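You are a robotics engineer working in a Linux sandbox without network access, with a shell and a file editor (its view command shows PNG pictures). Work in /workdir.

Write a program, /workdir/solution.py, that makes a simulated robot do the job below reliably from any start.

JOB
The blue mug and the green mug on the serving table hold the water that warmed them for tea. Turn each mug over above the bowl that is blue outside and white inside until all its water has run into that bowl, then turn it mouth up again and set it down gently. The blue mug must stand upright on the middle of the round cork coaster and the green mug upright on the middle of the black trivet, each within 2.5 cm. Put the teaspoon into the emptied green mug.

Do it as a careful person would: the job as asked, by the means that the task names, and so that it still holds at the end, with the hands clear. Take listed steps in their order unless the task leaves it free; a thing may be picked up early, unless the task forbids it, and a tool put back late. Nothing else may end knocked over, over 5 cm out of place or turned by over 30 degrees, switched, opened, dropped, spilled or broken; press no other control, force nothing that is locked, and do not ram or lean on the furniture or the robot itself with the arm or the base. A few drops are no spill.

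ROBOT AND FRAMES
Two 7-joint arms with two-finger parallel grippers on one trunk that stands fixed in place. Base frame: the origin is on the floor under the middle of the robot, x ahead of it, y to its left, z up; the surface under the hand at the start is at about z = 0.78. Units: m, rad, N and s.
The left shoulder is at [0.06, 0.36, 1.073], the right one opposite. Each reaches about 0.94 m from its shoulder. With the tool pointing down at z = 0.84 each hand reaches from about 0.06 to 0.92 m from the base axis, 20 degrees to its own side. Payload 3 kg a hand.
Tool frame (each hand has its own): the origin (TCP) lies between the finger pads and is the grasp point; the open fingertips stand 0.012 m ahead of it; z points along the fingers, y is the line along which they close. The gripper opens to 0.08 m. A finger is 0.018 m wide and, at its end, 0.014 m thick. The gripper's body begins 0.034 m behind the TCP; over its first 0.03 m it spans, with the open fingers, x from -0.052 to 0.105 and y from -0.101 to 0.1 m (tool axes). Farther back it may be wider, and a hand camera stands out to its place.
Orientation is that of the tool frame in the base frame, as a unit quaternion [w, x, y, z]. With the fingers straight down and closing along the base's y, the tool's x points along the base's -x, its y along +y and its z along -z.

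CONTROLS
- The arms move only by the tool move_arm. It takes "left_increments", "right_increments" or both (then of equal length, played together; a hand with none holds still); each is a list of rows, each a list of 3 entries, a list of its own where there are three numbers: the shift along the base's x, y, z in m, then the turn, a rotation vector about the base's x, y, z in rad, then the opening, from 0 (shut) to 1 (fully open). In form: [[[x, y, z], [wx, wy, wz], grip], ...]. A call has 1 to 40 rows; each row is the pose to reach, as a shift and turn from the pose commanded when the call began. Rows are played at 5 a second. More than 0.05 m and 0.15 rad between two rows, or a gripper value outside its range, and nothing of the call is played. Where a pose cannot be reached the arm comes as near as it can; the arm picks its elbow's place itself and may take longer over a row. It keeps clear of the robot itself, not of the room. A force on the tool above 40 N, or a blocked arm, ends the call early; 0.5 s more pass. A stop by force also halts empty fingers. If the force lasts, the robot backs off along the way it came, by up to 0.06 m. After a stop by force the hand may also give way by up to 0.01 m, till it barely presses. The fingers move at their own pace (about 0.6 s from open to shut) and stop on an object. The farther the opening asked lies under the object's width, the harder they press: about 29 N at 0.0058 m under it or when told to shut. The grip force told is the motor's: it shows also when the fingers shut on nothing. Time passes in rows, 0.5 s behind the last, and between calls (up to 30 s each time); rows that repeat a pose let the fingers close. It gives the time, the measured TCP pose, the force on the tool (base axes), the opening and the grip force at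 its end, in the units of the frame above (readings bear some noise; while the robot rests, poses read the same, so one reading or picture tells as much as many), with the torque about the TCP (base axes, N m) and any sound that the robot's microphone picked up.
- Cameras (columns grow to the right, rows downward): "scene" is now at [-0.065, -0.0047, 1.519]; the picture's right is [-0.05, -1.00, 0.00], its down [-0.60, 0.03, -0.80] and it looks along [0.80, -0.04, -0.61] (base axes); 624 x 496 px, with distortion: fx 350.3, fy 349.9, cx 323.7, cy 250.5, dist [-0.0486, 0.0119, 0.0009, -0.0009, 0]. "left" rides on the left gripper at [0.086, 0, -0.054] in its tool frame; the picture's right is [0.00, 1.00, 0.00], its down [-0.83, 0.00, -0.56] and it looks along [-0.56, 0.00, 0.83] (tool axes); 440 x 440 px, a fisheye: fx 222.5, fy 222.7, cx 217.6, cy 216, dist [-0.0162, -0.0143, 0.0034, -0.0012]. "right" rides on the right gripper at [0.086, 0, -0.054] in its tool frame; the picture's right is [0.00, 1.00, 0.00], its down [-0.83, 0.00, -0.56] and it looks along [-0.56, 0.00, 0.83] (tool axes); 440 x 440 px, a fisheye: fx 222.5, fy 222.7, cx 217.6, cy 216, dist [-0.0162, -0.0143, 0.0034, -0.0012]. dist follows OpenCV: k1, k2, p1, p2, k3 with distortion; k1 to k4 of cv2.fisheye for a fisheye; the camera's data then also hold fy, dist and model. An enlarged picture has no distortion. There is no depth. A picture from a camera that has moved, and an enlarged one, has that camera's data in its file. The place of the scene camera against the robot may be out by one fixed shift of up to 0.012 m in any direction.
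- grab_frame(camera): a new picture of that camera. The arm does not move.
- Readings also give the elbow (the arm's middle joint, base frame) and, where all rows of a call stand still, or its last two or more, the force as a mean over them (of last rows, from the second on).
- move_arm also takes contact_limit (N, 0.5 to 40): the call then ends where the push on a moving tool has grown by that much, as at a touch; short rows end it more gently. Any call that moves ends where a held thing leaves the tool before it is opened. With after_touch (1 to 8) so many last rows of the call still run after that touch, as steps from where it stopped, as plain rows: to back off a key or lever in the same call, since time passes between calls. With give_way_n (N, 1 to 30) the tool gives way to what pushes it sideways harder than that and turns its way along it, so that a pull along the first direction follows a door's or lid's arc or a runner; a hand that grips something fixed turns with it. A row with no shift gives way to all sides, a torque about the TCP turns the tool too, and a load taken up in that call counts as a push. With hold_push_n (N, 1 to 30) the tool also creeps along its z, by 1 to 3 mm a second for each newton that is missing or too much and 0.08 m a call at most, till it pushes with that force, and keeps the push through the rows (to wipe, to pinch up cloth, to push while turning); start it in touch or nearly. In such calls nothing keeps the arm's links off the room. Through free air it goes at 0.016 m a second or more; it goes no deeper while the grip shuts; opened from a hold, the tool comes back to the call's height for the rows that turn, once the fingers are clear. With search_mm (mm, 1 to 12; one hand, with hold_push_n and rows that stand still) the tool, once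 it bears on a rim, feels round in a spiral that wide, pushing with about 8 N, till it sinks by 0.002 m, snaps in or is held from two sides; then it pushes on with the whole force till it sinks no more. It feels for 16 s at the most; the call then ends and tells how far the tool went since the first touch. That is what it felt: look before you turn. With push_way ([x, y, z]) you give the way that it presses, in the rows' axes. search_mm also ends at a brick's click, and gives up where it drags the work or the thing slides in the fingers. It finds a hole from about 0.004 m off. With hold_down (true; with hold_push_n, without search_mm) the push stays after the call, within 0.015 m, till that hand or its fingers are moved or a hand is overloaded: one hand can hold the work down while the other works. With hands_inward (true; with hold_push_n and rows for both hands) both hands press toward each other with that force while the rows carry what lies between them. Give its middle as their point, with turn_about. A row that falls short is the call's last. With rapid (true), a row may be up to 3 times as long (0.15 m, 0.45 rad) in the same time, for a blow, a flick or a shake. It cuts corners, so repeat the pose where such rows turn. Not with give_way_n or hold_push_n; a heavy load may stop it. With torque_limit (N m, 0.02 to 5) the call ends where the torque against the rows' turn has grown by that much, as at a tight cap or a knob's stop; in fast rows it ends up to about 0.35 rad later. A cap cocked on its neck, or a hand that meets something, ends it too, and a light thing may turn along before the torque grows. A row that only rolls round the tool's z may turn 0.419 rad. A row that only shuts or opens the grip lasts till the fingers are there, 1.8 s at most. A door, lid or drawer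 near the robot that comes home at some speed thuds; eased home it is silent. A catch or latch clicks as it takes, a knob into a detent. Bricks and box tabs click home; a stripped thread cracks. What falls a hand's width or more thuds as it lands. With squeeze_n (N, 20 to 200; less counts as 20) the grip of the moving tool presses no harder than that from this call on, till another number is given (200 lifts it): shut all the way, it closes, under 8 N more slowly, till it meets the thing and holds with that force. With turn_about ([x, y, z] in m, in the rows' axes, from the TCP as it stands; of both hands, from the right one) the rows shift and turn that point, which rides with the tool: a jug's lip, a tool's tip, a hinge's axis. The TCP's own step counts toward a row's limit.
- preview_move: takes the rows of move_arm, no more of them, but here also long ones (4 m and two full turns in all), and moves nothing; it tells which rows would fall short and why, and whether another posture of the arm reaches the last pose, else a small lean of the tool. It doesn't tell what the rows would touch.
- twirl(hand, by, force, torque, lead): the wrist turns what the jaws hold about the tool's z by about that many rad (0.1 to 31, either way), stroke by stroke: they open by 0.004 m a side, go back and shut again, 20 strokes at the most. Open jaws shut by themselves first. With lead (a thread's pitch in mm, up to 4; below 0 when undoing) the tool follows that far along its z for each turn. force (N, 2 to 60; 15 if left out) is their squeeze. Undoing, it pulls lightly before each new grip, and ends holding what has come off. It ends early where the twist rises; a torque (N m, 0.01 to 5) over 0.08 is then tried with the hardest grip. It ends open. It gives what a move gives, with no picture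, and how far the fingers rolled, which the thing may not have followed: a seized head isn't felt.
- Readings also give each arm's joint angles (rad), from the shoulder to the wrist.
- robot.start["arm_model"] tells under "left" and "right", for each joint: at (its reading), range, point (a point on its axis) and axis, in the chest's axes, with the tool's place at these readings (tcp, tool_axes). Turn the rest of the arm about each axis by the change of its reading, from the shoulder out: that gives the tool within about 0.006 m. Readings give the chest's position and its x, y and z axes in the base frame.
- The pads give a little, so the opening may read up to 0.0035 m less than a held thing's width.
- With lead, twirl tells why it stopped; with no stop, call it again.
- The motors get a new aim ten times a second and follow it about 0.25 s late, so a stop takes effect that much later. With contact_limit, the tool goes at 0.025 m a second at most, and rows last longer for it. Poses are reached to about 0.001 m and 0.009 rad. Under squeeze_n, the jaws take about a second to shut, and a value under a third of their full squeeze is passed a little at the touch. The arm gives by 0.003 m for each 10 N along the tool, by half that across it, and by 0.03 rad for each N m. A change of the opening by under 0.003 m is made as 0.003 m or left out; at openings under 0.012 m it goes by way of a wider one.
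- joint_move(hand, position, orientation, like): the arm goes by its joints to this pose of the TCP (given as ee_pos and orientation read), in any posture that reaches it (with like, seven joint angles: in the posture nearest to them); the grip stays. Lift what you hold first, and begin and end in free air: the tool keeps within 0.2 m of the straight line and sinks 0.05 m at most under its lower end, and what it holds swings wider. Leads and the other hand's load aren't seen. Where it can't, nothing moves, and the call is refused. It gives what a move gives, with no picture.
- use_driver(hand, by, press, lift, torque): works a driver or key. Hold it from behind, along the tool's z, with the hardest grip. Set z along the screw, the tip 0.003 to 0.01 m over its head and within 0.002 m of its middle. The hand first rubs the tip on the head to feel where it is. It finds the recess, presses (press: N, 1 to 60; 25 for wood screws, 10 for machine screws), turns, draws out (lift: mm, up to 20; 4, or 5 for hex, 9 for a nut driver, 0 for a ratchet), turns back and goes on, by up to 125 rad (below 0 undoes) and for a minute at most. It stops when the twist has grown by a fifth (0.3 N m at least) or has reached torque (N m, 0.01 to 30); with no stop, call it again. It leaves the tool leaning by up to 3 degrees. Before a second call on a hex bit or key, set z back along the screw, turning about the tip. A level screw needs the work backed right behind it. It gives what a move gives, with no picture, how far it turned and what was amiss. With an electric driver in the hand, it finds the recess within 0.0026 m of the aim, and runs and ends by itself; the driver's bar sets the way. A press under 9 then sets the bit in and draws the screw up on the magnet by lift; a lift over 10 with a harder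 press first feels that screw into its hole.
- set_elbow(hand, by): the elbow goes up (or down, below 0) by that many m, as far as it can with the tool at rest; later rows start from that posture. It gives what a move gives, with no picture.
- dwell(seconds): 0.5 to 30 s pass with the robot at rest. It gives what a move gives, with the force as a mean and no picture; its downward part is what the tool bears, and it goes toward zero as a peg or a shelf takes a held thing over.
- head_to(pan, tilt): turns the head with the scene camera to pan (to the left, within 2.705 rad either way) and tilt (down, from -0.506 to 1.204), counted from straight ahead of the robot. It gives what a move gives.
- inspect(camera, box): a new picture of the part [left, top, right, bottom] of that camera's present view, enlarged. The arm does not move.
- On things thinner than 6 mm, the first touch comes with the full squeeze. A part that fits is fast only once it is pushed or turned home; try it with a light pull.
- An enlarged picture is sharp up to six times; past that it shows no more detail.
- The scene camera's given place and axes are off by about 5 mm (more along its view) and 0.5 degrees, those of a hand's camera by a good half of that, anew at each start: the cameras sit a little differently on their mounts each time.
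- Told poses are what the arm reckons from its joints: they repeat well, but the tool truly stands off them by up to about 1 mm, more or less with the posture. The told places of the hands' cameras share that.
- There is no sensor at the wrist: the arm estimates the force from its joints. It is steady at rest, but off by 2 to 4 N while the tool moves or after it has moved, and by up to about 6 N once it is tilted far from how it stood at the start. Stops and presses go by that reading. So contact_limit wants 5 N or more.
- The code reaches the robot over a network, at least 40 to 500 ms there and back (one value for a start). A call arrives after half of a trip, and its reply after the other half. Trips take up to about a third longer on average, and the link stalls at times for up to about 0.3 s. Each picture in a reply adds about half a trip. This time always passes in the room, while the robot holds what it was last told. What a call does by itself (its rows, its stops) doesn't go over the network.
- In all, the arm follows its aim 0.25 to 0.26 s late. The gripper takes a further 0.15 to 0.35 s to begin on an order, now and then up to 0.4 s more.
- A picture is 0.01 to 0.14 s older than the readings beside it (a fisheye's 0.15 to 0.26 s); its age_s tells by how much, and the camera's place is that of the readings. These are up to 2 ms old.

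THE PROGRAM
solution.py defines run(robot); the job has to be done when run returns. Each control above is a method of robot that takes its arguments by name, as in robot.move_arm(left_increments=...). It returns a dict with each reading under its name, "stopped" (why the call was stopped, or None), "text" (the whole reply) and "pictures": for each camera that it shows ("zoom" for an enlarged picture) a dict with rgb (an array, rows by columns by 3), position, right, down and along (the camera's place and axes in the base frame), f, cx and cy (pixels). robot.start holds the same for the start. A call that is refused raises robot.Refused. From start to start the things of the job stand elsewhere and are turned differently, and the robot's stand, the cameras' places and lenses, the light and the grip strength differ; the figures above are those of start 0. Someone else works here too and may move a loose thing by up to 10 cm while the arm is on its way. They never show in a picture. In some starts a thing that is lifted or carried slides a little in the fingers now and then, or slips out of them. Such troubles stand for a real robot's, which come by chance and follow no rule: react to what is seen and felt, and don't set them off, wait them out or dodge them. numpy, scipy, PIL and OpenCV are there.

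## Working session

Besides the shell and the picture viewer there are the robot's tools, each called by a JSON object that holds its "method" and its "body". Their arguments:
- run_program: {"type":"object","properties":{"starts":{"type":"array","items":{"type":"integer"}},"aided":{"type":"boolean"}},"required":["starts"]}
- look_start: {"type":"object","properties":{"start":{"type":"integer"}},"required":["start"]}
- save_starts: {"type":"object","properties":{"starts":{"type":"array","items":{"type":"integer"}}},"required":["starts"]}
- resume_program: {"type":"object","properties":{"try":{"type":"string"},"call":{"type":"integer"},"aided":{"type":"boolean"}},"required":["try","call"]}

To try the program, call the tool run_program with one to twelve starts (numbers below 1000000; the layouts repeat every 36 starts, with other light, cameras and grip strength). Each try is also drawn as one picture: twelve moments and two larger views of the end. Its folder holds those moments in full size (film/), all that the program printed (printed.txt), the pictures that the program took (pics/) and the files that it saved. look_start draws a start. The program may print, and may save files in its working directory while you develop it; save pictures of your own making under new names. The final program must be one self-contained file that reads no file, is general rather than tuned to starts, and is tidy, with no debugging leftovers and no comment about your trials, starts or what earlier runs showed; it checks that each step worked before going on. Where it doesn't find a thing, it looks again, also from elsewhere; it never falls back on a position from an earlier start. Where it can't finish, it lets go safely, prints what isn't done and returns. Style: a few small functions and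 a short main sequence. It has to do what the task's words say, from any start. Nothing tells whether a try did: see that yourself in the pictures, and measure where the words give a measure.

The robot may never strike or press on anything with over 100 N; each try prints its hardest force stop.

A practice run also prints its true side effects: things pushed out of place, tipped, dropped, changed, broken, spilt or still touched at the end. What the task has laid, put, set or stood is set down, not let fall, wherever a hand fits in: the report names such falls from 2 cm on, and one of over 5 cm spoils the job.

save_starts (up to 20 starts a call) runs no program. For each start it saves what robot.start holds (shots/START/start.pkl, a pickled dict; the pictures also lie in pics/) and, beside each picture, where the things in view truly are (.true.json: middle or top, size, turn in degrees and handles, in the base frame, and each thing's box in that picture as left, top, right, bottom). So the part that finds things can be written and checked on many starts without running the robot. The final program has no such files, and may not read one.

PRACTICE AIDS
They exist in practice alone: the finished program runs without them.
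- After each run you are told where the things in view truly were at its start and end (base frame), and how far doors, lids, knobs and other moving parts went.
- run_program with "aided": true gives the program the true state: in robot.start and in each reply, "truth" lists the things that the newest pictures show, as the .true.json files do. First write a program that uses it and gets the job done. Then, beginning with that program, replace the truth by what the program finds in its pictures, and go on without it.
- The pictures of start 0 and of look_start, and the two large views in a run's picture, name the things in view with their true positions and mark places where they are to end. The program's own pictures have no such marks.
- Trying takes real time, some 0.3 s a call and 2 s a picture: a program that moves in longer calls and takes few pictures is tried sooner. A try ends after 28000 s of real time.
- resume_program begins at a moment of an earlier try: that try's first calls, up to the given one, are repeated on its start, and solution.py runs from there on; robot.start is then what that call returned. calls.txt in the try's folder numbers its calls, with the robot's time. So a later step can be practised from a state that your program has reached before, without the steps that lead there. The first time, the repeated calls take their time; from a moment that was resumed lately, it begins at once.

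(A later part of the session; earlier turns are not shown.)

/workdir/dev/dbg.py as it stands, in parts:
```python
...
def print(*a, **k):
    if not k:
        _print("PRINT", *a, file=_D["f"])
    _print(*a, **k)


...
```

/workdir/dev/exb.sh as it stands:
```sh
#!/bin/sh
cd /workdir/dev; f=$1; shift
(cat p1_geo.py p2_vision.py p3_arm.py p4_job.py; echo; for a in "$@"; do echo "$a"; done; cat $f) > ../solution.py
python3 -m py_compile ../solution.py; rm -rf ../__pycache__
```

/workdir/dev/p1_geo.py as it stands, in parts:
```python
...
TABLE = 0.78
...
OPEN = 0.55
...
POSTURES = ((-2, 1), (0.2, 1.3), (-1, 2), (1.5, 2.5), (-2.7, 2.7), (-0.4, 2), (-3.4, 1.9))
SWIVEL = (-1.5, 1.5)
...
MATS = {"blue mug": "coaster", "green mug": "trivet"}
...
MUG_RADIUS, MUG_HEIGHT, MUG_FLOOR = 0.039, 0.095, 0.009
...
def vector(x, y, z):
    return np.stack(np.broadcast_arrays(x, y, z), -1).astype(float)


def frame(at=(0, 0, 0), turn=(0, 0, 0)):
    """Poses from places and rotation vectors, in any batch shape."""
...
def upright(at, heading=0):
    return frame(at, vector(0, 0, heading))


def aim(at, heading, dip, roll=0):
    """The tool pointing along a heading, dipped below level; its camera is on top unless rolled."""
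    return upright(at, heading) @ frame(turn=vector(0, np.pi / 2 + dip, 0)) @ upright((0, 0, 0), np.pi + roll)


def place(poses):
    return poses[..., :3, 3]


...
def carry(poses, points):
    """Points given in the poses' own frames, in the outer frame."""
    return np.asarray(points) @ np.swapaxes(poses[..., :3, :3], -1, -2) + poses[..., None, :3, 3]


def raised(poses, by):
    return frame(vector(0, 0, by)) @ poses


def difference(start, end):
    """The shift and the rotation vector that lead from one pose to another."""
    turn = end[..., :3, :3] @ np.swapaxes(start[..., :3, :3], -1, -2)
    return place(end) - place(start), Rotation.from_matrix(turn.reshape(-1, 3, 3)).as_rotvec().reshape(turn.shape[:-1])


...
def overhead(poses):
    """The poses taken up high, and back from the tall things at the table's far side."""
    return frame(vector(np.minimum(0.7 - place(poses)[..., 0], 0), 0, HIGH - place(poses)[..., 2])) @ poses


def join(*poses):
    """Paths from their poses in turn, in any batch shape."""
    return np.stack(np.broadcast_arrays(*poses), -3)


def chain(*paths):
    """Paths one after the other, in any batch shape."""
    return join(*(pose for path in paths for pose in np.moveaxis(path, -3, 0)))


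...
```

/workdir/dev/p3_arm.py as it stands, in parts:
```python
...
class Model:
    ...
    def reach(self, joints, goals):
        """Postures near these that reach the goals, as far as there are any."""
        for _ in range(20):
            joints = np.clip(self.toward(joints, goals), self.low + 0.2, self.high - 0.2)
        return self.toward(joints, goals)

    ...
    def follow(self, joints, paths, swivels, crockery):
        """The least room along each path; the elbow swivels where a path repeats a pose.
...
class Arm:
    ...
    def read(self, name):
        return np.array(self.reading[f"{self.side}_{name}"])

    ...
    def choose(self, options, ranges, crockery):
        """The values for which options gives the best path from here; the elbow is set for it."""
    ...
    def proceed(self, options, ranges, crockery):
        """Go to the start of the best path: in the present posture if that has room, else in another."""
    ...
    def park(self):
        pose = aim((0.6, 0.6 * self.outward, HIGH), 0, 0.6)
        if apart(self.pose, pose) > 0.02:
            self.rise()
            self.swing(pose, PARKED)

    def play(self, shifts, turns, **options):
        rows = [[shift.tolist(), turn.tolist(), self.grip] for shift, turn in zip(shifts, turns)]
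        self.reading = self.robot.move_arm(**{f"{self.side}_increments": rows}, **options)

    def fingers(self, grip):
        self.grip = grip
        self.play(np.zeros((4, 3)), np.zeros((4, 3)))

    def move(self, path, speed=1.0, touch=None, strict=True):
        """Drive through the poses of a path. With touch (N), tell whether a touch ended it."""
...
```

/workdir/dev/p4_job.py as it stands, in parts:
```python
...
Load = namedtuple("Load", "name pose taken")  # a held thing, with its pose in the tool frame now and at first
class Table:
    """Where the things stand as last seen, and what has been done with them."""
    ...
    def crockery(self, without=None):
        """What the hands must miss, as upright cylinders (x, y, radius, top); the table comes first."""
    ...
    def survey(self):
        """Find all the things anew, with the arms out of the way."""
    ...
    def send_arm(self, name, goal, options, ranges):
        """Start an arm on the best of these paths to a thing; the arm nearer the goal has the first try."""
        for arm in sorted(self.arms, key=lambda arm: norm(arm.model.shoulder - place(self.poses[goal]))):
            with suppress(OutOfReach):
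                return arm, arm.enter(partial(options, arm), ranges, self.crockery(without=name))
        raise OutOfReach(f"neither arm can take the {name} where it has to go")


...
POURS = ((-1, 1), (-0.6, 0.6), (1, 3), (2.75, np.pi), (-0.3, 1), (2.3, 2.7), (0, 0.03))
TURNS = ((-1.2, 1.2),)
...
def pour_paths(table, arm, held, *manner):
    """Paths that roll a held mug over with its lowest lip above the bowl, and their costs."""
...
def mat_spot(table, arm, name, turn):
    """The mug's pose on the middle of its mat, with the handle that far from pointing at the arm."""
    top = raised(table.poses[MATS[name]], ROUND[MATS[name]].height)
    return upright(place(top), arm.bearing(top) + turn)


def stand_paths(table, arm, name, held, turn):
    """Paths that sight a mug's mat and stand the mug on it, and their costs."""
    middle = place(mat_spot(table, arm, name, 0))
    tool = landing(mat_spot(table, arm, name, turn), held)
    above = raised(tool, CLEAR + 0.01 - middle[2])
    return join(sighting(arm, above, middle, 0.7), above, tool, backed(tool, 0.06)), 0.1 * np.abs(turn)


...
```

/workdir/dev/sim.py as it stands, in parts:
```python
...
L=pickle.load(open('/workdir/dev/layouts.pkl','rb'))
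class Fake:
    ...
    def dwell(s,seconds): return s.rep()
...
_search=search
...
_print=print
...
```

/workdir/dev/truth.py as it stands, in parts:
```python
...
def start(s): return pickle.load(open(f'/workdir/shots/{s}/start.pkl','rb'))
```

```bash
cd /workdir/dev; mkdir -p bak2; cp p1_geo.py p2_vision.py p3_arm.py p4_job.py bak2/
cat > k6.py <<'E'
# feasibility of the body grasp: best room per arm and mug
import sys
from sim import *
import sim
def depth(dip): return np.interp(dip,(0.78,1.05,1.22,1.57),(0.010,0.016,0.022,0.03))
def grasp(dip,skew): return upright((0,0,0),skew)@aim(vector(-0.003,0,MUG_HEIGHT-depth(dip)),0,dip)
P=list(POURS); P[5]=(float(sys.argv[1]),2.6); P[6]=(0,0.04)
lo=float(sys.argv[2])
for s in map(int,sys.argv[3:]):
    R=Fake(start(s)); R.layout=dict(L[s]); T=Table(R); out=[]
    for name in MATS:
      mug=T.poses[name]
      for arm in (T.arms[:1] if name=='blue mug' else T.arms[::-1]):
        def rate(v):
            dip,skew,*manner=v[8:]
            g=grasp(dip,skew); tool=mug@g
            on,cost=pour_paths(T,arm,inv(g),*manner)
            back=mug@upright((0,0,0),skew)@frame((-0.05,0,0))@grasp(dip,0*skew)
            paths=chain(join(raised(back,0.08),back,tool,raised(tool,0.11),on[...,0,:,:]),on)
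            above=overhead(paths[:,:1])
            room=arm.model.follow(arm.model.reach(v[:7].T,above[:,0]),chain(above,paths),v[7],T.crockery(without=name))
            return room,cost+0.05*np.abs(v[7])+0.3*np.abs(dip-1.0)+.1*np.abs(skew)
        try:
            v=sim._search(rate,(*POSTURES,SWIVEL,(lo,1.3),(-.6,.6),*P)); r,c=rate(v[:,None])
            out.append(f'{name[0]}{arm.side[0]} {r[0]:.2f} d{np.degrees(v[8]):.0f} k{np.degrees(v[9]):.0f} T{np.degrees(v[15]):.0f} s{v[16]*1e3:.0f} c{c[0]:.2f}'); break
        except OutOfReach: out.append(f'{name[0]}{arm.side[0]} XX')
    sim._print(s,np.array(L[s]['bowl']),' | '.join(out),flush=True)
E
export OMP_NUM_THREADS=1 OPENBLAS_NUM_THREADS=1; (timeout 570 python3 k6.py 2.15 0.85 $(seq 0 17) > o1 2>&1 & timeout 570 python3 k6.py 2.15 0.85 $(seq 18 35) > o2 2>&1; wait); cat o1 o2
```

```text
0 [ 0.8  -0.01] bl 0.32 d49 k22 T129 s16 c-0.00 | gr 0.29 d55 k2 T143 s13 c-0.13
1 [0.86 0.03] bl 0.24 d58 k-7 T144 s25 c-0.09 | gr 0.25 d51 k-32 T133 s1 c-0.02
2 [ 0.9  -0.12] bl XX | gr 0.32 d57 k1 T144 s34 c-0.09
3 [0.84 0.08] bl 0.31 d57 k4 T148 s1 c-0.10 | gr 0.31 d49 k-8 T124 s13 c0.00
4 [ 0.92 -0.07] bl XX | gr 0.33 d49 k0 T138 s40 c-0.04
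5 [0.69 0.2 ] bl XX | gr 0.29 d54 k-5 T125 s8 c-0.02
6 [0.86 0.09] bl XX | gr 0.29 d49 k-3 T124 s26 c0.03
7 [ 0.87 -0.07] bl 0.24 d51 k-20 T138 s21 c-0.04 | gr 0.34 d53 k-12 T133 s22 c-0.06
8 [0.84 0.09] bl 0.35 d50 k27 T145 s8 c-0.08 | gr 0.35 d52 k3 T128 s36 c0.06
9 [0.85 0.14] bl 0.18 d49 k6 T144 s1 c-0.15 | gr 0.22 d49 k-31 T136 s38 c0.06
10 [0.85 0.18] bl 0.33 d55 k-2 T149 s1 c-0.10 | gr 0.14 d49 k-18 T123 s40 c0.06
11 [0.75 0.2 ] bl 0.13 d49 k-14 T149 s0 c-0.10 | gr 0.32 d49 k-15 T125 s40 c0.05
12 [0.88 0.09] bl 0.32 d54 k2 T146 s3 c-0.11 | gr 0.23 d51 k-7 T123 s37 c0.02
13 [0.95 0.07] bl 0.23 d50 k-4 T142 s39 c-0.01 | gr XX | gl 0.23 d49 k-16 T147 s37 c-0.02
14 [0.88 0.12] bl 0.34 d51 k-4 T145 s9 c-0.12 | gr 0.15 d49 k-21 T130 s40 c0.04
15 [0.91 0.1 ] bl 0.33 d50 k-4 T147 s24 c-0.10 | gr XX | gl 0.27 d55 k-10 T148 s27 c-0.11
16 [0.88 0.09] bl XX | gr 0.27 d49 k2 T134 s39 c0.04
17 [ 0.85 -0.01] bl 0.18 d55 k0 T130 s15 c-0.12 | gr 0.34 d54 k9 T125 s13 c0.00
18 [0.82 0.08] bl 0.30 d60 k3 T148 s6 c-0.12 | gr 0.28 d51 k11 T138 s6 c-0.05
19 [0.86 0.17] bl 0.34 d57 k-0 T148 s2 c-0.19 | gr XX | gl 0.22 d49 k-34 T146 s9 c-0.09
20 [0.88 0.05] bl 0.31 d53 k33 T142 s28 c-0.03 | gr 0.22 d55 k11 T139 s32 c-0.04
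21 [0.92 0.08] bl 0.30 d55 k0 T146 s34 c-0.07 | gr XX | gl 0.33 d50 k-16 T142 s35 c-0.04
22 [ 0.88 -0.04] bl 0.26 d51 k27 T127 s22 c0.00 | gr 0.27 d56 k-2 T146 s24 c-0.11
23 [0.92 0.07] bl 0.32 d52 k9 T134 s39 c-0.01 | gr 0.10 d49 k-3 T129 s40 c0.05
24 [0.92 0.11] bl XX | gr XX | gl 0.20 d49 k-32 T149 s9 c-0.09
25 [0.88 0.16] bl 0.36 d55 k-16 T148 s5 c-0.13 | gr XX | gl 0.35 d58 k0 T143 s24 c-0.14
26 [0.95 0.09] bl 0.22 d49 k-13 T146 s33 c-0.04 | gr XX | gl 0.26 d49 k3 T141 s40 c-0.03
27 [0.82 0.22] bl 0.33 d59 k16 T148 s3 c-0.15 | gr XX | gl 0.25 d49 k-34 T145 s0 c-0.12
28 [0.86 0.03] bl 0.29 d49 k-1 T144 s16 c-0.13 | gr 0.27 d51 k-12 T124 s5 c-0.07
29 [0.87 0.17] bl XX | gr XX | gl 0.28 d55 k-4 T149 s9 c-0.19
30 [0.85 0.01] bl 0.31 d55 k26 T134 s1 c-0.08 | gr 0.29 d57 k-19 T140 s19 c-0.06
31 [0.85 0.08] bl 0.23 d50 k-4 T146 s3 c-0.16 | gr 0.33 d53 k-9 T127 s30 c0.05
32 [ 0.92 -0.01] bl 0.24 d49 k1 T148 s39 c-0.03 | gr 0.25 d49 k6 T149 s37 c-0.04
33 [0.84 0.08] bl 0.33 d57 k-1 T143 s27 c-0.12 | gr 0.32 d49 k-11 T126 s9 c-0.02
34 [0.89 0.14] bl 0.33 d56 k-7 T143 s13 c-0.13 | gr XX | gl 0.33 d53 k-3 T145 s1 c-0.16
35 [0.83 0.14] bl 0.35 d53 k33 T147 s15 c-0.11 | gr 0.24 d54 k-29 T135 s40 c0.04
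```

```bash
cd /workdir/dev; cat > ex8.py <<'E'


# ---- experiment: body grasp, by the truth
np.set_printoptions(precision=1, suppress=True, linewidth=220)
OUT = open("ex.txt", "w")
def P(*a): print(*a, file=OUT, flush=True)
def _tm(r, near, name="mug"):
    ts = [t for t in r["truth"] if t["name"] == name and "centre" in t]
    return min(ts, key=lambda t: norm(np.array(t["centre"]) - near)) if ts else None
def _stand(t):
    y = np.radians(t["yaw"]); way = np.array([np.cos(y), np.sin(y), 0])
    return upright((*(np.array(t["centre"]) - .019 * way)[:2], t["foot_top_z"][0]), y + np.pi)
def depth(dip): return np.interp(dip,(0.78,1.05,1.22,1.57),(0.010,0.016,0.022,0.03))
def grasp(dip,skew): return upright((0,0,0),skew)@aim(vector(-0.003,0,MUG_HEIGHT-depth(dip)),0,dip)
def rep(arm, tag, g=None, pic=False):
    r = arm.robot.grab_frame(camera=arm.side) if pic else arm.reading
    t = _tm(r, place(arm.pose))
    d = carry(inv(arm.pose @ inv(g)), [t["centre"]])[0] * 1e3 - (-19, 0, 47.5) if t else None
    P(tag, "op", arm.read("opening"), arm.read("gripper_force"), "F", arm.read("wrist_force"), "dev", d, t and (t["centre"], t["yaw"], t["tilt"]), (arm.reading["stopped"] or "")[:60])
    return t
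def one(table, name, err):
    mug = table.poses[name]
    PP = list(POURS); PP[5] = (2.15, 2.6); PP[6] = (0, .04)
    def options(arm, dip, skew, *manner):
        g = grasp(dip, skew); tool = mug @ g
        on, cost = pour_paths(table, arm, inv(g), *manner)
        back = mug @ upright((0,0,0), skew) @ frame((-0.05,0,0)) @ grasp(dip, 0*skew)
        return chain(join(raised(back,0.08),back,tool,raised(tool,0.11),on[...,0,:,:]),on), cost+0.3*np.abs(dip-1.0)+.2*np.abs(skew)
    arm, (dip, skew, *manner) = table.send_arm(name, MATS[name], options, ((.85, 1.3), (-.5, .5), *PP))
    P(name, arm.side, np.degrees([dip, skew]), np.degrees(manner))
    g = grasp(dip, skew)
    arm.grip = 1
    mug = _stand(rep(arm, "above", g, True))
    tool = mug @ g @ frame((0, err, 0))
    way = (mug @ upright((0,0,0), skew))[:3, 0]
    arm.move([frame(-0.05 * way) @ tool], .6); rep(arm, "back50", g, True)
    arm.move([frame(-0.03 * way) @ tool], .3); rep(arm, "back30", g, True)
    arm.move([tool], .1, touch=8); rep(arm, "in", g, True)
    arm.fingers(0); rep(arm, "shut", g, True)
    arm.load = Load(name, inv(g), inv(g))
    arm.move([raised(tool, .11)], .4); rep(arm, "lifted", g, True)
    path = pour_paths(table, arm, inv(g), *manner)[0]
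    arm.move(path[:1], .7); rep(arm, "at bowl", g, True)
    manner = arm.choose(partial(pour_paths, table, arm, inv(g)), PP, table.crockery(without=name))
    path = pour_paths(table, arm, inv(g), *manner)[0]
    for a, b in ((0, 6), (6, 9), (9, 11), (11, 15)):
        arm.move(path[a:b], .5); rep(arm, f"pour{b}", g, b > 8)
        if b in (9, 11): arm.robot.inspect(camera="scene", box=[200, 120, 440, 310])
    arm.robot.dwell(seconds=2)
    arm.move(path[::-1]); rep(arm, "back", g, True)
    def opt(turn): return stand_paths(table, arm, name, inv(g), turn)[0][..., 1:, :, :], 0.1 * np.abs(turn)
    try:
        turn, = arm.proceed(opt, TURNS, table.crockery(without=name))
        goal = mat_spot(table, arm, name, turn)
    except OutOfReach:
        goal = mug
    tool = goal @ g
    table.poses[name] = goal
    arm.move([raised(tool, .11)], .7); rep(arm, "over mat", g, True)
    arm.move([raised(tool, .02)], .4); rep(arm, "low", g)
    arm.move([raised(tool, -.02)], .07, touch=5); rep(arm, "down", g)
    arm.load = None
    arm.fingers(1); rep(arm, "open", g)
    arm.move([raised(arm.pose, .06)], .3, strict=False); rep(arm, "up", g, True)
    arm.grip = OPEN
    arm.park()
def run(robot):
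    table = Table(robot)
    table.survey()
    r = robot.grab_frame(camera="scene")
    for n, k in (("bowl", "slop bowl"), ("coaster", "coaster"), ("trivet", "trivet")):
        table.poses[n] = upright((*_tm(r, np.zeros(3), k)["centre"][:2], TABLE))
    for name, err in zip(MATS, ERRS):
        for _ in range(2):
            try:
                one(table, name, err); break
            except Trouble as e:
                P("TROUBLE", e)
                for arm in table.arms:
                    arm.load = None; arm.grip = 1; arm.park()
                t = _tm(robot.grab_frame(camera="scene"), place(table.poses[name])); P(t)
                if t["tilt"] > 5 or isinstance(e, Stuck): break
                table.poses[name] = _stand(t)
E
sh exb.sh ex8.py "ERRS=(0,0.002)"
```

```text
(no output)
```

{"method": "run_program", "body": {"starts": [23,14], "aided": true}}

```text
start 23: the program ran to its end; ended at 241 s after 102 calls; force stops 0; side effects: none; picture: runs/036_start23/film.png
truly, at the start (base frame, m): mug middle [0.876, 0.395, 0.827], turned 180.0 degrees; slop bowl middle [0.916, 0.067, 0.814], turned -109.0 degrees; coaster top [0.65, 0.288, 0.786], turned -166.0 degrees; mug middle [0.746, -0.221, 0.827], turned 180.0 degrees; trivet top [0.692, -0.406, 0.798], turned 158.0 degrees; teaspoon middle [0.726, -0.125, 0.787], turned 173.0 degrees; coaster middle [0.65, 0.288, 0.783], turned -166.0 degrees; trivet middle [0.692, -0.406, 0.789], turned 158.0 degrees
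truly, at the end (base frame, m): mug middle [0.634, 0.289, 0.833], turned 177.0 degrees; slop bowl middle [0.916, 0.067, 0.814], turned -109.0 degrees; coaster top [0.65, 0.288, 0.786], turned -166.0 degrees; mug middle [0.678, -0.403, 0.845], turned 171.0 degrees; trivet top [0.692, -0.406, 0.798], turned 158.0 degrees; teaspoon middle [0.726, -0.125, 0.787], turned 173.0 degrees; trivet middle [0.692, -0.406, 0.789], turned 158.0 degrees; coaster middle [0.65, 0.288, 0.783], turned -166.0 degrees; sponge middle [0.925, -0.65, 0.796]
truly, parts that move: kettle switch turns from 0 (shut) to 14 (open) degrees: 0 at the start, 0 to 0 on the way, 0 at the end; kettle lid turns from 0 (shut) to 82 (open) degrees: -0 at the start, -0 to -0 on the way, -0 at the end; left serving table drawer slides from 0 (shut) to 340 (open) mm: 0 at the start, 0 to 0 on the way, 0 at the end; middle serving table drawer slides from 0 (shut) to 340 (open) mm: 0 at the start, 0 to 0 on the way, 0 at the end

start 14: the program ran to its end; ended at 266 s after 101 calls; force stops 0; side effects: none; picture: runs/036_start14/film.png
truly, at the start (base frame, m): mug middle [0.784, 0.3, 0.827], turned 180.0 degrees; slop bowl middle [0.88, 0.125, 0.814], turned 97.0 degrees; coaster top [0.71, 0.455, 0.786], turned -84.0 degrees; mug middle [0.646, -0.197, 0.827], turned 180.0 degrees; trivet top [0.616, -0.372, 0.798], turned 91.0 degrees; teaspoon middle [0.711, -0.076, 0.787], turned 62.0 degrees; trivet middle [0.616, -0.372, 0.789], turned 91.0 degrees; coaster middle [0.71, 0.455, 0.783], turned -84.0 degrees
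truly, at the end (base frame, m): mug middle [0.692, 0.453, 0.833], turned -172.0 degrees; slop bowl middle [0.88, 0.125, 0.814], turned 97.0 degrees; coaster top [0.71, 0.455, 0.786], turned -84.0 degrees; mug middle [0.614, -0.366, 0.845], turned 165.0 degrees; teaspoon middle [0.711, -0.076, 0.787], turned 62.0 degrees; coaster middle [0.71, 0.455, 0.783], turned -84.0 degrees; trivet middle [0.616, -0.372, 0.789], turned 91.0 degrees; sponge middle [0.875, -0.6, 0.796]
truly, parts that move: kettle switch turns from 0 (shut) to 14 (open) degrees: 0 at the start, 0 to 0 on the way, 0 at the end; left serving table drawer slides from 0 (shut) to 340 (open) mm: 0 at the start, 0 to 0 on the way, 0 at the end; kettle lid turns from 0 (shut) to 82 (open) degrees: -0 at the start, -0 to -0 on the way, -0 at the end; middle serving table drawer slides from 0 (shut) to 340 (open) mm: 0 at the start, 0 to 0 on the way, 0 at the end
```

```bash
cd /workdir/runs; cat 036_start23/ex.txt; cat 036_start14/ex.txt
```

```text
blue mug left [55.  -0.5] [ 23.9   3.   93.4 163.5  10.8 143.2   2.1]
above op 0.044 0.0 F [-0.9 -1.2  0.7] dev [ 48.7   1.5 -80.8] ([0.876, 0.395, 0.827], 180.0, 0) 
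back50 op 0.08 0.1 F [-2.5 -0.7  0.3] dev [49.4 -0.4 -0.6] ([0.876, 0.395, 0.827], 180.0, 0) 
back30 op 0.08 0.2 F [-1.5 -0.2 -0.1] dev [30.  -0.6 -0.5] ([0.876, 0.395, 0.827], 180.0, 0) 
in op 0.08 0.0 F [-2.4 -0.1  0.1] dev [ 1.1  0.3 -0.2] ([0.877, 0.395, 0.827], -179.0, 0) 
shut op 0.0775 28.0 F [-1.6 -0.3  0. ] dev [ 1.1  0.2 -0.3] ([0.877, 0.395, 0.827], -179.0, 0) 
TROUBLE the left arm was stopped: stopped in row 7 (left hand): the held thing left the tool; the commanded pose is now the measured one
{'name': 'mug', 'centre': [0.879, 0.395, 0.827], 'size': [0.116, 0.078, 0.095], 'yaw': -179.0, 'tilt': 0, 'foot_top_z': [0.78, 0.875], 'handles': [[0.825, 0.395, 0.835]]}
blue mug left [50.8  3.1] [ 37.7  -7.8 102.1 157.6  34.6 147.1   1.1]
above op 0.0798 0.1 F [-1.7 -0.8  0.2] dev [ 50.3   2.6 -80.1] ([0.879, 0.395, 0.827], -179.0, 0) 
back50 op 0.0798 0.1 F [-2.1 -1.2 -0.2] dev [49.4  2.3 -0.2] ([0.879, 0.395, 0.827], -179.0, 0) 
back30 op 0.0798 0.1 F [-2.1 -1.3  0.5] dev [29.9  1.7 -0.5] ([0.879, 0.395, 0.827], -179.0, 0) 
in op 0.0798 0.0 F [-3.2  0.  -0.3] dev [-0.4 -0.1 -1. ] ([0.879, 0.395, 0.827], -179.0, 0) 
shut op 0.0784 28.0 F [-2.6 -0.4 -0.2] dev [-0.5  0.  -0.8] ([0.879, 0.395, 0.827], -180.0, 0) 
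lifted op 0.0779 27.2 F [-2.6 -0.5 -3.5] dev [ 0.9  0.1 -1.1] ([0.879, 0.395, 0.937], -177.0, 0) 
at bowl op 0.0779 26.7 F [-1.5 -0.5 -4.4] dev [ 1.1  0.  -0.1] ([0.877, 0.114, 0.932], -163.0, 0) 
pour6 op 0.0779 26.8 F [-1.2 -1.3 -5.9] dev [ 0.5 -0.  -0.7] ([0.905, 0.146, 0.946], 153.0, 45) 
pour9 op 0.0779 26.2 F [-1.6 -2.2 -5.4] dev [-0.   0.5 -0.7] ([0.916, 0.138, 0.958], 140.0, 78) 
pour11 op 0.0778 26.5 F [-1.9 -0.7 -5.2] dev [-0.1  0.8 -0.8] ([0.91, 0.12, 0.982], 142.0, 101) 
pour15 op 0.0778 26.4 F [-0.6 -3.4 -5.9] dev [ 0.3 -0.8 -1.4] ([0.877, 0.081, 1.041], 174.0, 145) 
back op 0.0778 25.6 F [-1.2 -0.8 -4.3] dev [ 0.9 -0.4 -0.8] ([0.878, 0.115, 0.932], -161.0, 0) 
over mat op 0.0777 26.7 F [-0.2 -0.8 -3. ] dev [ 0.8 -0.4 -0.4] ([0.632, 0.29, 0.944], 176.0, 0) 
low op 0.0777 26.6 F [-1.8 -1.1 -2.9] dev [ 2.  -0.4  0. ] ([0.633, 0.289, 0.853], 176.0, 0) 
down op 0.0777 25.7 F [-2.4 -1.1 -3.5] dev [ 1.  -0.4 -0.3] ([0.633, 0.289, 0.834], 176.0, 0) stopped in row 12 (left hand): the force on the tool changed
open op 0.08 0.1 F [-2.  -0.9 -0.7] dev [ 2.  -0.3 -1.4] ([0.634, 0.289, 0.833], 176.0, 0) 
up op 0.08 0.0 F [-1.1 -0.9 -0.9] dev [  2.5   0.  -61. ] ([0.634, 0.289, 0.833], 177.0, 0) 
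green mug right [48.7 -0.2] [-29.1   2.7  93.  162.6  17.7 149.    2.3]
above op 0.08 0.0 F [-0.4  0.2  0.8] dev [ 51.5   5.2 -80.1] ([0.746, -0.221, 0.827], 180.0, 0) 
back50 op 0.08 0.1 F [-0.3 -1.2  0.8] dev [49.9  1.1 -1.3] ([0.746, -0.221, 0.827], 180.0, 0) 
back30 op 0.08 0.2 F [-1.1  0.2  0.1] dev [30.5  2.9 -0. ] ([0.746, -0.221, 0.827], 180.0, 0) 
in op 0.08 0.1 F [-1.8 -0.1  0.4] dev [ 5.1  2.4 -0.6] ([0.751, -0.22, 0.827], 173.0, 0) 
shut op 0.079 27.9 F [-1.7  0.1  0.6] dev [ 5.4  2.3 -0.6] ([0.751, -0.22, 0.827], 172.0, 0) 
lifted op 0.0785 28.3 F [ 1.3 -1.2 -3.9] dev [ 5.2  2.  -1.4] ([0.752, -0.221, 0.936], 175.0, 1) 
at bowl op 0.0785 27.7 F [ 0.2 -1.7 -2.7] dev [ 5.   1.8 -0.6] ([0.876, 0.007, 0.931], 173.0, 1) 
pour6 op 0.0785 28.5 F [-0.1 -0.2 -3.6] dev [ 5.4  1.7 -1. ] ([0.904, -0.017, 0.946], -148.0, 43) 
pour9 op 0.0785 28.5 F [ 0.  -0.3 -4.2] dev [ 4.9  1.5 -0.3] ([0.913, -0.008, 0.948], -134.0, 74) 
pour11 op 0.0785 27.9 F [ 0.2 -1.1 -2.9] dev [ 4.6  1.6 -0.6] ([0.906, 0.005, 0.973], -135.0, 97) 
pour15 op 0.0785 28.3 F [-1.1 -0.8 -4. ] dev [ 5.5  1.7 -1. ] ([0.868, 0.042, 1.036], -165.0, 145) 
back op 0.0785 28.0 F [-0.5  0.2 -1.9] dev [ 4.9  2.2 -1.4] ([0.876, 0.007, 0.931], 173.0, 1) 
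over mat op 0.0785 27.8 F [-0.5 -1.2 -2.8] dev [ 5.5  2.  -1.3] ([0.679, -0.403, 0.954], 170.0, 1) 
low op 0.0785 27.8 F [ 0.  -0.8 -2.4] dev [ 5.7  2.4 -0.6] ([0.679, -0.402, 0.865], 171.0, 1) 
down op 0.0785 28.2 F [-1.  -0.6  0.3] dev [ 4.9  1.7 -0.8] ([0.678, -0.403, 0.846], 171.0, 1) stopped in row 12 (right hand): the force on the tool change
open op 0.08 0.0 F [-1.2 -0.2  1.1] dev [ 4.8  2.5 -0.7] ([0.678, -0.402, 0.846], 171.0, 1) 
up op 0.08 0.1 F [-1.5  0.1 -0.7] dev [  5.1   1.6 -62.3] ([0.678, -0.403, 0.845], 171.0, 0) 
blue mug left [53.4  6.6] [ 50.  -21.2 118.9 163.5  28.  145.6   0.7]
above op 0.044 0.0 F [0.3 2.5 1.3] dev [ 66.9  19.8 -81.1] ([0.784, 0.3, 0.827], 180.0, 0) 
back50 op 0.0801 0.1 F [0.8 1.2 1.5] dev [49.5  5.7 -0.1] ([0.784, 0.3, 0.827], 180.0, 0) 
back30 op 0.0801 0.0 F [0.5 1.5 0.2] dev [29.7  3.  -0.2] ([0.784, 0.3, 0.827], 180.0, 0) 
in op 0.0801 0.0 F [-0.6  0.7  0. ] dev [-0.4  0.1 -0.5] ([0.784, 0.3, 0.827], 180.0, 0) 
shut op 0.079 24.0 F [-0.1  0.6  0. ] dev [-0.3 -0.  -0.6] ([0.784, 0.3, 0.827], -180.0, 0) 
TROUBLE the left arm was stopped: stopped in row 6 (left hand): the held thing left the tool; the commanded pose is now the measured one
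{'name': 'mug', 'centre': [0.786, 0.299, 0.827], 'size': [0.116, 0.078, 0.095], 'yaw': -174.0, 'tilt': 0, 'foot_top_z': [0.78, 0.875], 'handles': [[0.733, 0.294, 0.835]]}
blue mug left [53.4  0.2] [ 47.5 -15.1  84.5 157.9  42.7 148.4   0.2]
above op 0.0801 0.0 F [0.5 2.2 0.2] dev [ 50.1  -0.5 -81.4] ([0.786, 0.299, 0.827], -174.0, 0) 
back50 op 0.0801 0.0 F [1.6 1.2 1.1] dev [50.1  1.  -0.2] ([0.786, 0.299, 0.827], -174.0, 0) 
back30 op 0.0801 0.2 F [-0.2  1.9  0.6] dev [30.7 -0.1 -0.5] ([0.786, 0.299, 0.827], -174.0, 0) 
in op 0.0801 0.0 F [-1.3  1.3  0.1] dev [-0.2  0.5 -0.2] ([0.786, 0.299, 0.827], -174.0, 0) 
shut op 0.0777 24.2 F [-0.9  1.5  0.2] dev [-0.2  0.4  0.5] ([0.786, 0.299, 0.828], -174.0, 0) 
lifted op 0.0777 23.4 F [ 0.3  1.1 -3.5] dev [-0.  -0.3  0. ] ([0.786, 0.299, 0.937], -174.0, 0) 
at bowl op 0.0777 23.6 F [ 0.5  3.3 -4.2] dev [-0.4 -1.   0.8] ([0.853, 0.161, 0.933], -149.0, 1) 
pour6 op 0.0777 23.9 F [ 0.1  4.5 -3.4] dev [-0.2  0.1 -0. ] ([0.87, 0.197, 0.944], 166.0, 49) 
pour9 op 0.0777 24.0 F [ 0.7  4.5 -3.7] dev [0.4 0.8 0.4] ([0.876, 0.191, 0.968], 150.0, 82) 
pour11 op 0.0777 23.8 F [ 0.8  4.9 -1. ] dev [1.1 0.2 1. ] ([0.873, 0.174, 0.989], 150.0, 104) 
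pour15 op 0.0777 24.2 F [ 0.4  5.1 -1.1] dev [0.9 1.  0.8] ([0.847, 0.133, 1.053], 176.0, 145) 
back op 0.0777 24.0 F [-0.1  3.  -1.2] dev [ 0.3 -0.2  0.1] ([0.855, 0.164, 0.932], -145.0, 1) 
over mat op 0.0777 24.1 F [-0.4  2.2 -2.5] dev [0.3 0.3 0.8] ([0.692, 0.452, 0.944], -171.0, 0) 
low op 0.0777 23.5 F [-1.3  2.6 -2.1] dev [1.1 0.7 0.8] ([0.692, 0.453, 0.855], -171.0, 1) 
down op 0.0777 23.7 F [ 1.3  1.9 -1.4] dev [0.7 0.6 0.5] ([0.692, 0.453, 0.834], -172.0, 1) stopped in row 13 (left hand): the force on the tool changed
open op 0.0801 0.1 F [1.4 2.2 1. ] dev [ 0.6  0.5 -0.6] ([0.692, 0.453, 0.833], -172.0, 0) 
up op 0.0801 0.1 F [1.4 2.1 0.8] dev [  1.2   0.2 -60.1] ([0.692, 0.453, 0.833], -172.0, 0) 
green mug right [48.7 10.3] [-35.3  11.5  98.9 163.   13.3 144.3   2.3]
above op 0.0801 0.1 F [0.9 2.1 0.2] dev [ 62.1  12.  -80. ] ([0.646, -0.197, 0.827], 180.0, 0) 
back50 op 0.0801 0.1 F [ 1.   0.9 -0.5] dev [48.9 10.8 -0.6] ([0.646, -0.197, 0.827], 180.0, 0) 
back30 op 0.0801 0.2 F [ 0.9  0.2 -1.7] dev [29.4  7.9 -0.8] ([0.646, -0.197, 0.827], 180.0, 0) 
in op 0.0801 0.1 F [ 1.4  0.4 -0.7] dev [ 3.8  3.2 -0.5] ([0.65, -0.196, 0.827], 173.0, 0) 
shut op 0.0792 24.4 F [1.2 0.9 0. ] dev [ 4.   2.1 -0.6] ([0.65, -0.197, 0.827], 173.0, 0) 
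lifted op 0.0792 23.8 F [ 0.8  0.9 -4.4] dev [4.6 2.6 0.2] ([0.652, -0.196, 0.937], 173.0, 0) 
at bowl op 0.0792 23.7 F [ 1.1  1.3 -3.6] dev [ 4.   2.7 -0.6] ([0.839, 0.065, 0.933], 158.0, 0) 
pour6 op 0.0792 23.9 F [ 0.4  2.3 -2.8] dev [4.3 3.3 0.1] ([0.874, 0.045, 0.943], -151.0, 42) 
pour9 op 0.0792 23.7 F [ 1.   0.6 -3.5] dev [4.2 2.4 0. ] ([0.884, 0.052, 0.939], -131.0, 72) 
pour11 op 0.0792 24.5 F [ 1.3  1.3 -4.2] dev [4.5 3.6 0.4] ([0.879, 0.061, 0.964], -125.0, 94) 
pour15 op 0.079 24.1 F [-0.2  1.8 -2.6] dev [11.   4.  -1.4] ([0.848, 0.091, 1.02], -134.0, 132) 
back op 0.0781 24.3 F [ 0.6  1.2 -2.5] dev [11.9  4.1 -0.3] ([0.853, 0.066, 0.931], 163.0, 8) 
over mat op 0.0781 23.5 F [ 1.9  1.3 -3.3] dev [12.2  4.3 -0.7] ([0.61, -0.368, 0.955], 168.0, 8) 
low op 0.0781 23.6 F [ 1.3 -0.9 -2.1] dev [12.4  3.9 -1.1] ([0.609, -0.368, 0.864], 168.0, 7) 
down op 0.0781 24.1 F [ 0.2  0.2 -2. ] dev [11.3  4.4 -0.7] ([0.608, -0.367, 0.847], 167.0, 7) stopped in row 12 (right hand): the force on the tool change
open op 0.0801 0.0 F [0.5 0.4 1. ] dev [17.1  5.5 -2.6] ([0.614, -0.366, 0.845], 165.0, 0) 
up op 0.0801 0.2 F [ 1.7  0.2 -0.3] dev [ 17.4   5.6 -62.2] ([0.614, -0.366, 0.845], 165.0, 0) 
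```

```bash
cd /workdir/dev; cat mp.py; cat ../runs/036_start23/calls.txt | grep -n "grab\|insp" | tr '\n' ';'; ls ../runs/036_start23/pics/*.png | xargs -n1 basename | tr '\n' ' '
```

```text
import sys,cv2,numpy as np
# usage: mp.py out cols size files...
out,cols,size=sys.argv[1],int(sys.argv[2]),int(sys.argv[3])
ims=[]
for f in sys.argv[4:]:
    im=cv2.imread(f); s=size/max(im.shape[:2]); im=cv2.resize(im,None,fx=s,fy=s,interpolation=cv2.INTER_AREA if s<1 else cv2.INTER_CUBIC)
    cv2.putText(im,f.split('/')[-1][:-4],(4,14),0,0.45,(0,255,255),1); ims.append(im)
h=max(i.shape[0] for i in ims); w=max(i.shape[1] for i in ims); rows=(len(ims)+cols-1)//cols
M=np.zeros((rows*h,cols*w,3),np.uint8)
for k,i in enumerate(ims): M[k//cols*h:k//cols*h+i.shape[0],k%cols*w:k%cols*w+i.shape[1]]=i
cv2.imwrite(out,M)
4:4 9.4 s grab_frame;5:5 9.7 s inspect;6:6 9.9 s inspect;7:7 10.2 s inspect;8:8 18.8 s grab_frame;11:11 33.6 s grab_frame;13:13 35.9 s grab_frame;15:15 37.7 s grab_frame;17:17 40.9 s grab_frame;19:19 43.0 s grab_frame;23:23 51.0 s grab_frame;26:26 66.0 s grab_frame;28:28 68.2 s grab_frame;30:30 70.1 s grab_frame;32:32 73.4 s grab_frame;34:34 75.4 s grab_frame;36:36 78.7 s grab_frame;38:38 82.7 s grab_frame;42:42 97.1 s grab_frame;43:43 97.2 s inspect;45:45 100.1 s grab_frame;46:46 100.3 s inspect;48:48 104.7 s grab_frame;51:51 114.0 s grab_frame;56:56 121.7 s grab_frame;61:61 132.2 s grab_frame;66:66 164.3 s grab_frame;68:68 166.5 s grab_frame;70:70 168.3 s grab_frame;72:72 171.8 s grab_frame;74:74 173.8 s grab_frame;76:76 177.1 s grab_frame;78:78 180.9 s grab_frame;83:83 200.9 s grab_frame;84:84 201.1 s inspect;86:86 203.9 s grab_frame;87:87 204.1 s inspect;89:89 208.7 s grab_frame;92:92 217.8 s grab_frame;95:95 226.1 s grab_frame;100:100 235.8 s grab_frame;000_left.png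 000_right.png 000_scene.png 005_scene.png 006_zoom.png 007_zoom.png 008_zoom.png 009_scene.png 013_left.png 015_left.png 018_left.png 020_left.png 023_left.png 028_scene.png 032_left.png 034_left.png 037_left.png 039_left.png 042_left.png 044_left.png 047_left.png 053_left.png 054_zoom.png 057_left.png 058_zoom.png 060_left.png 065_left.png 071_left.png 077_left.png 084_right.png 086_right.png 088_right.png 091_right.png 093_right.png 095_right.png 098_right.png 104_right.png 105_zoom.png 108_right.png 109_zoom.png 111_right.png 115_right.png 118_right.png 124_right.png 
```

```bash
cd /workdir/runs/036_start23/pics; python3 /workdir/dev/mp.py /workdir/dev/m0.png 4 400 032_left.png 034_left.png 037_left.png 039_left.png 044_left.png 047_left.png 053_left.png 060_left.png 071_left.png 054_zoom.png 058_zoom.png 105_zoom.png
```

```text
(no output)
```

View /workdir/dev/m0.png

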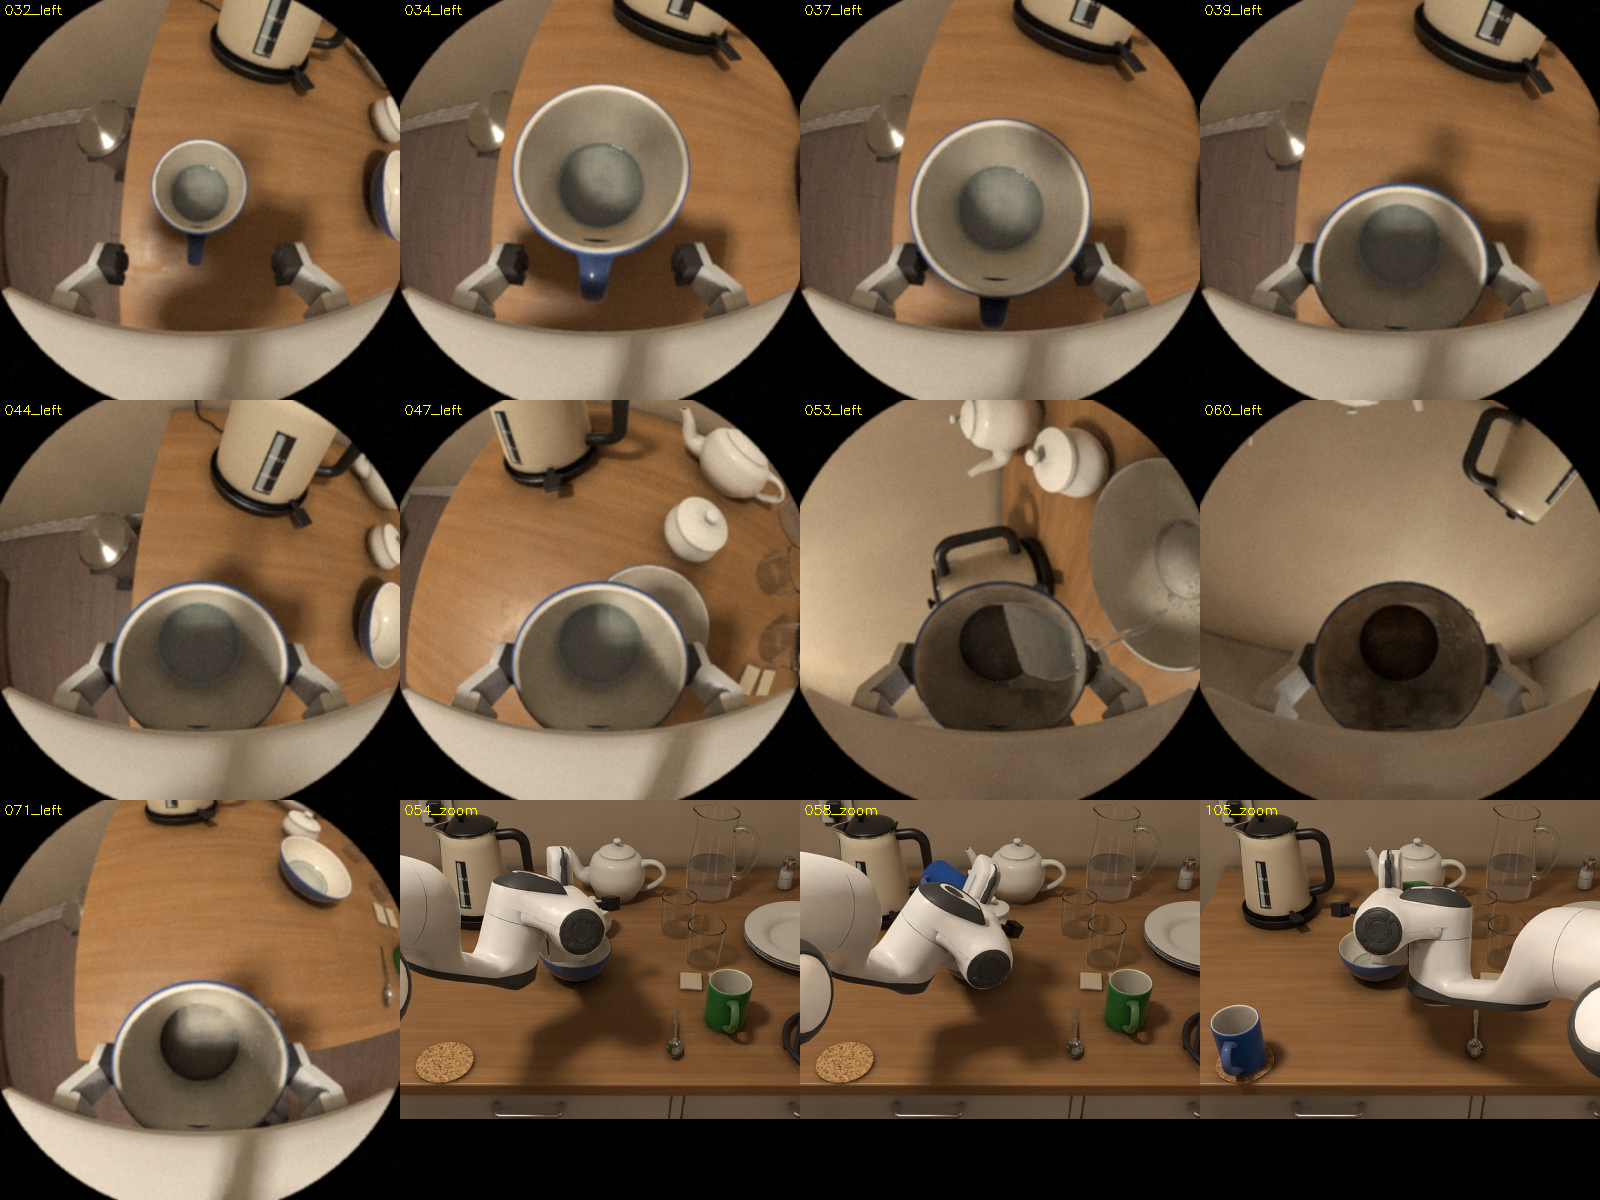

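```bash
cd /workdir/dev
python3 - <<'E'
s=open('ex8.py').read()
s=s[:s.index('def one(')]
s+='''
def run(robot):
    table = Table(robot)
    table.survey()
    name = "blue mug"; mug = table.poses[name]
    def options(arm, x):
        return join(*[mug @ aim(vector(-.05 + 0 * x, 0, .16), 0, d) for d in (.5, 1.2, .5)]), x
    arm, _ = table.send_arm(name, name, options, ((0, 1),))
    arm.grip = 1
    home = None
    for dip, skew, h0 in ((30, 0, -4), (36, 0, 0), (42, 0, 4), (50, 0, 9), (58, 0, 13), (68, 0, 19), (30, 22, 0), (36, 22, 3), (42, 22, 6), (50, 22, 9)):
        t = rep(arm, "", np.eye(4), True); mug = _stand(t)
        g = lambda h, s=.003: upright((0, 0, 0), np.radians(skew)) @ aim((-s, 0, MUG_HEIGHT - h / 1e3), 0, np.radians(dip))
        arm.move([raised(mug @ g(h0, .04), .04), mug @ g(h0, .04)], .7, strict=False)
        arm.move([mug @ g(h0)], .15, touch=6, strict=False)
        line = []
        for h in range(h0, h0 + 17, 2):
            arm.play(*difference(arm.pose, np.array([mug @ g(h)] * 2)))
            t = _tm(arm.reading, place(arm.pose))
            d = (place(_stand(t)) - place(mug)) * 1e3
            line.append(f"{h}:{d[0]:.0f},{d[1]:.0f},t{t['tilt']},F{arm.read('wrist_force')[2]:.0f}")
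            if norm(d) > 5 or arm.read('wrist_force')[2] > 7 or t['tilt'] > 2: break
        P(dip, skew, " ".join(line))
        arm.move([raised(arm.pose, .06)], .5, strict=False)
'''
open('ex9.py','w').write(s)
E
sh exb.sh ex9.py
```

```text
(no output)
```

{"method": "run_program", "body": {"starts": [48], "aided": true}}

```text
start 48: the program ran to its end; ended at 156 s after 111 calls; force stops 0; side effects: none; picture: runs/037_start48/film.png
truly, at the start (base frame, m): mug middle [0.756, 0.367, 0.827], turned 180.0 degrees; slop bowl middle [0.876, 0.093, 0.814], turned -45.0 degrees; coaster top [0.644, 0.242, 0.786], turned -15.0 degrees; mug middle [0.644, -0.157, 0.827], turned 180.0 degrees; trivet top [0.705, -0.468, 0.798], turned 136.0 degrees; teaspoon middle [0.732, 0.044, 0.787], turned 86.0 degrees; coaster middle [0.644, 0.242, 0.783], turned -15.0 degrees
truly, at the end (base frame, m): mug middle [0.772, 0.369, 0.827], turned 167.0 degrees; slop bowl middle [0.876, 0.093, 0.814], turned -45.0 degrees; coaster top [0.644, 0.242, 0.786], turned -15.0 degrees; mug middle [0.644, -0.157, 0.827], turned 180.0 degrees; trivet top [0.705, -0.468, 0.798], turned 136.0 degrees; teaspoon middle [0.732, 0.044, 0.787], turned 86.0 degrees; coaster middle [0.644, 0.242, 0.783], turned -15.0 degrees; kettle switch middle [1.074, 0.252, 0.818], turned to 0.0 degrees (shut 0.0, open 14.0); trivet middle [0.705, -0.468, 0.789], turned 136.0 degrees; left serving table drawer middle [0.814, 0.146, 0.662], slid to 0.0 (shut 0.0, open 0.34); kettle middle [1.17, 0.276, 0.894], turned -90.0 degrees; kettle lid middle [1.171, 0.304, 0.995], turned to -0.0 degrees (shut 0.0, open 82.0); kettle base middle [1.17, 0.308, 0.791], turned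 -90.0 degrees; sponge middle [0.925, -0.65, 0.796]; sugar bowl lid middle [1.07, 0.035, 0.856], turned -90.0 degrees; sugar bowl middle [1.07, 0.035, 0.812], turned -90.0 degrees
truly, parts that move: left serving table drawer slides from 0 (shut) to 340 (open) mm: 0 at the start, 0 to 0 on the way, 0 at the end; kettle switch turns from 0 (shut) to 14 (open) degrees: 0 at the start, 0 to 0 on the way, 0 at the end; kettle lid turns from 0 (shut) to 82 (open) degrees: -0 at the start, -0 to -0 on the way, -0 at the end
```

```bash
cd /workdir/runs; grep -v "^ op" 037_start48/ex.txt
```

```text
30 0 -4:1,0,t0,F1 -2:1,-1,t0,F8
36 0 0:1,1,t0,F-1 2:1,1,t0,F1 4:1,1,t0,F2 6:1,1,t0,F2 8:1,1,t0,F6 10:2,1,t0,F12
42 0 4:1,-1,t0,F-1 6:1,-1,t0,F1 8:1,-1,t0,F-1 10:1,-1,t0,F-1 12:1,-1,t0,F1 14:1,-1,t0,F4 16:0,-1,t1,F13
50 0 9:-0,-0,t0,F0 11:-0,-0,t0,F1 13:-0,-0,t0,F1 15:-0,-0,t0,F2 17:-0,-1,t0,F0 19:-0,-0,t1,F6 21:-0,-0,t0,F13
58 0 13:0,0,t0,F1 15:0,0,t0,F2 17:0,0,t0,F1 19:0,0,t0,F0 21:0,0,t0,F2 23:0,0,t0,F4 25:0,0,t0,F8
68 0 19:0,0,t0,F1 21:0,0,t0,F1 23:0,0,t0,F0 25:0,0,t0,F0 27:0,0,t0,F1 29:0,0,t0,F4 31:0,0,t0,F11
30 22 0:2,0,t0,F0 2:2,0,t0,F1 4:2,0,t0,F0 6:2,0,t0,F1 8:2,0,t0,F3 10:2,0,t0,F6 12:6,1,t0,F5
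36 22 3:1,-1,t0,F0 5:1,-1,t0,F2 7:1,-1,t0,F-0 9:1,-1,t0,F2 11:1,-1,t0,F5 13:1,-1,t0,F15
42 22 6:2,0,t0,F1 8:2,0,t0,F0 10:2,0,t0,F-1 12:2,0,t0,F-0 14:2,0,t0,F3 16:2,0,t0,F10
50 22 9:1,-1,t0,F0 11:1,-1,t0,F2 13:1,-1,t0,F-0 15:1,-1,t0,F-0 17:1,-1,t0,F2 19:1,-1,t0,F4 21:1,-1,t0,F11
```

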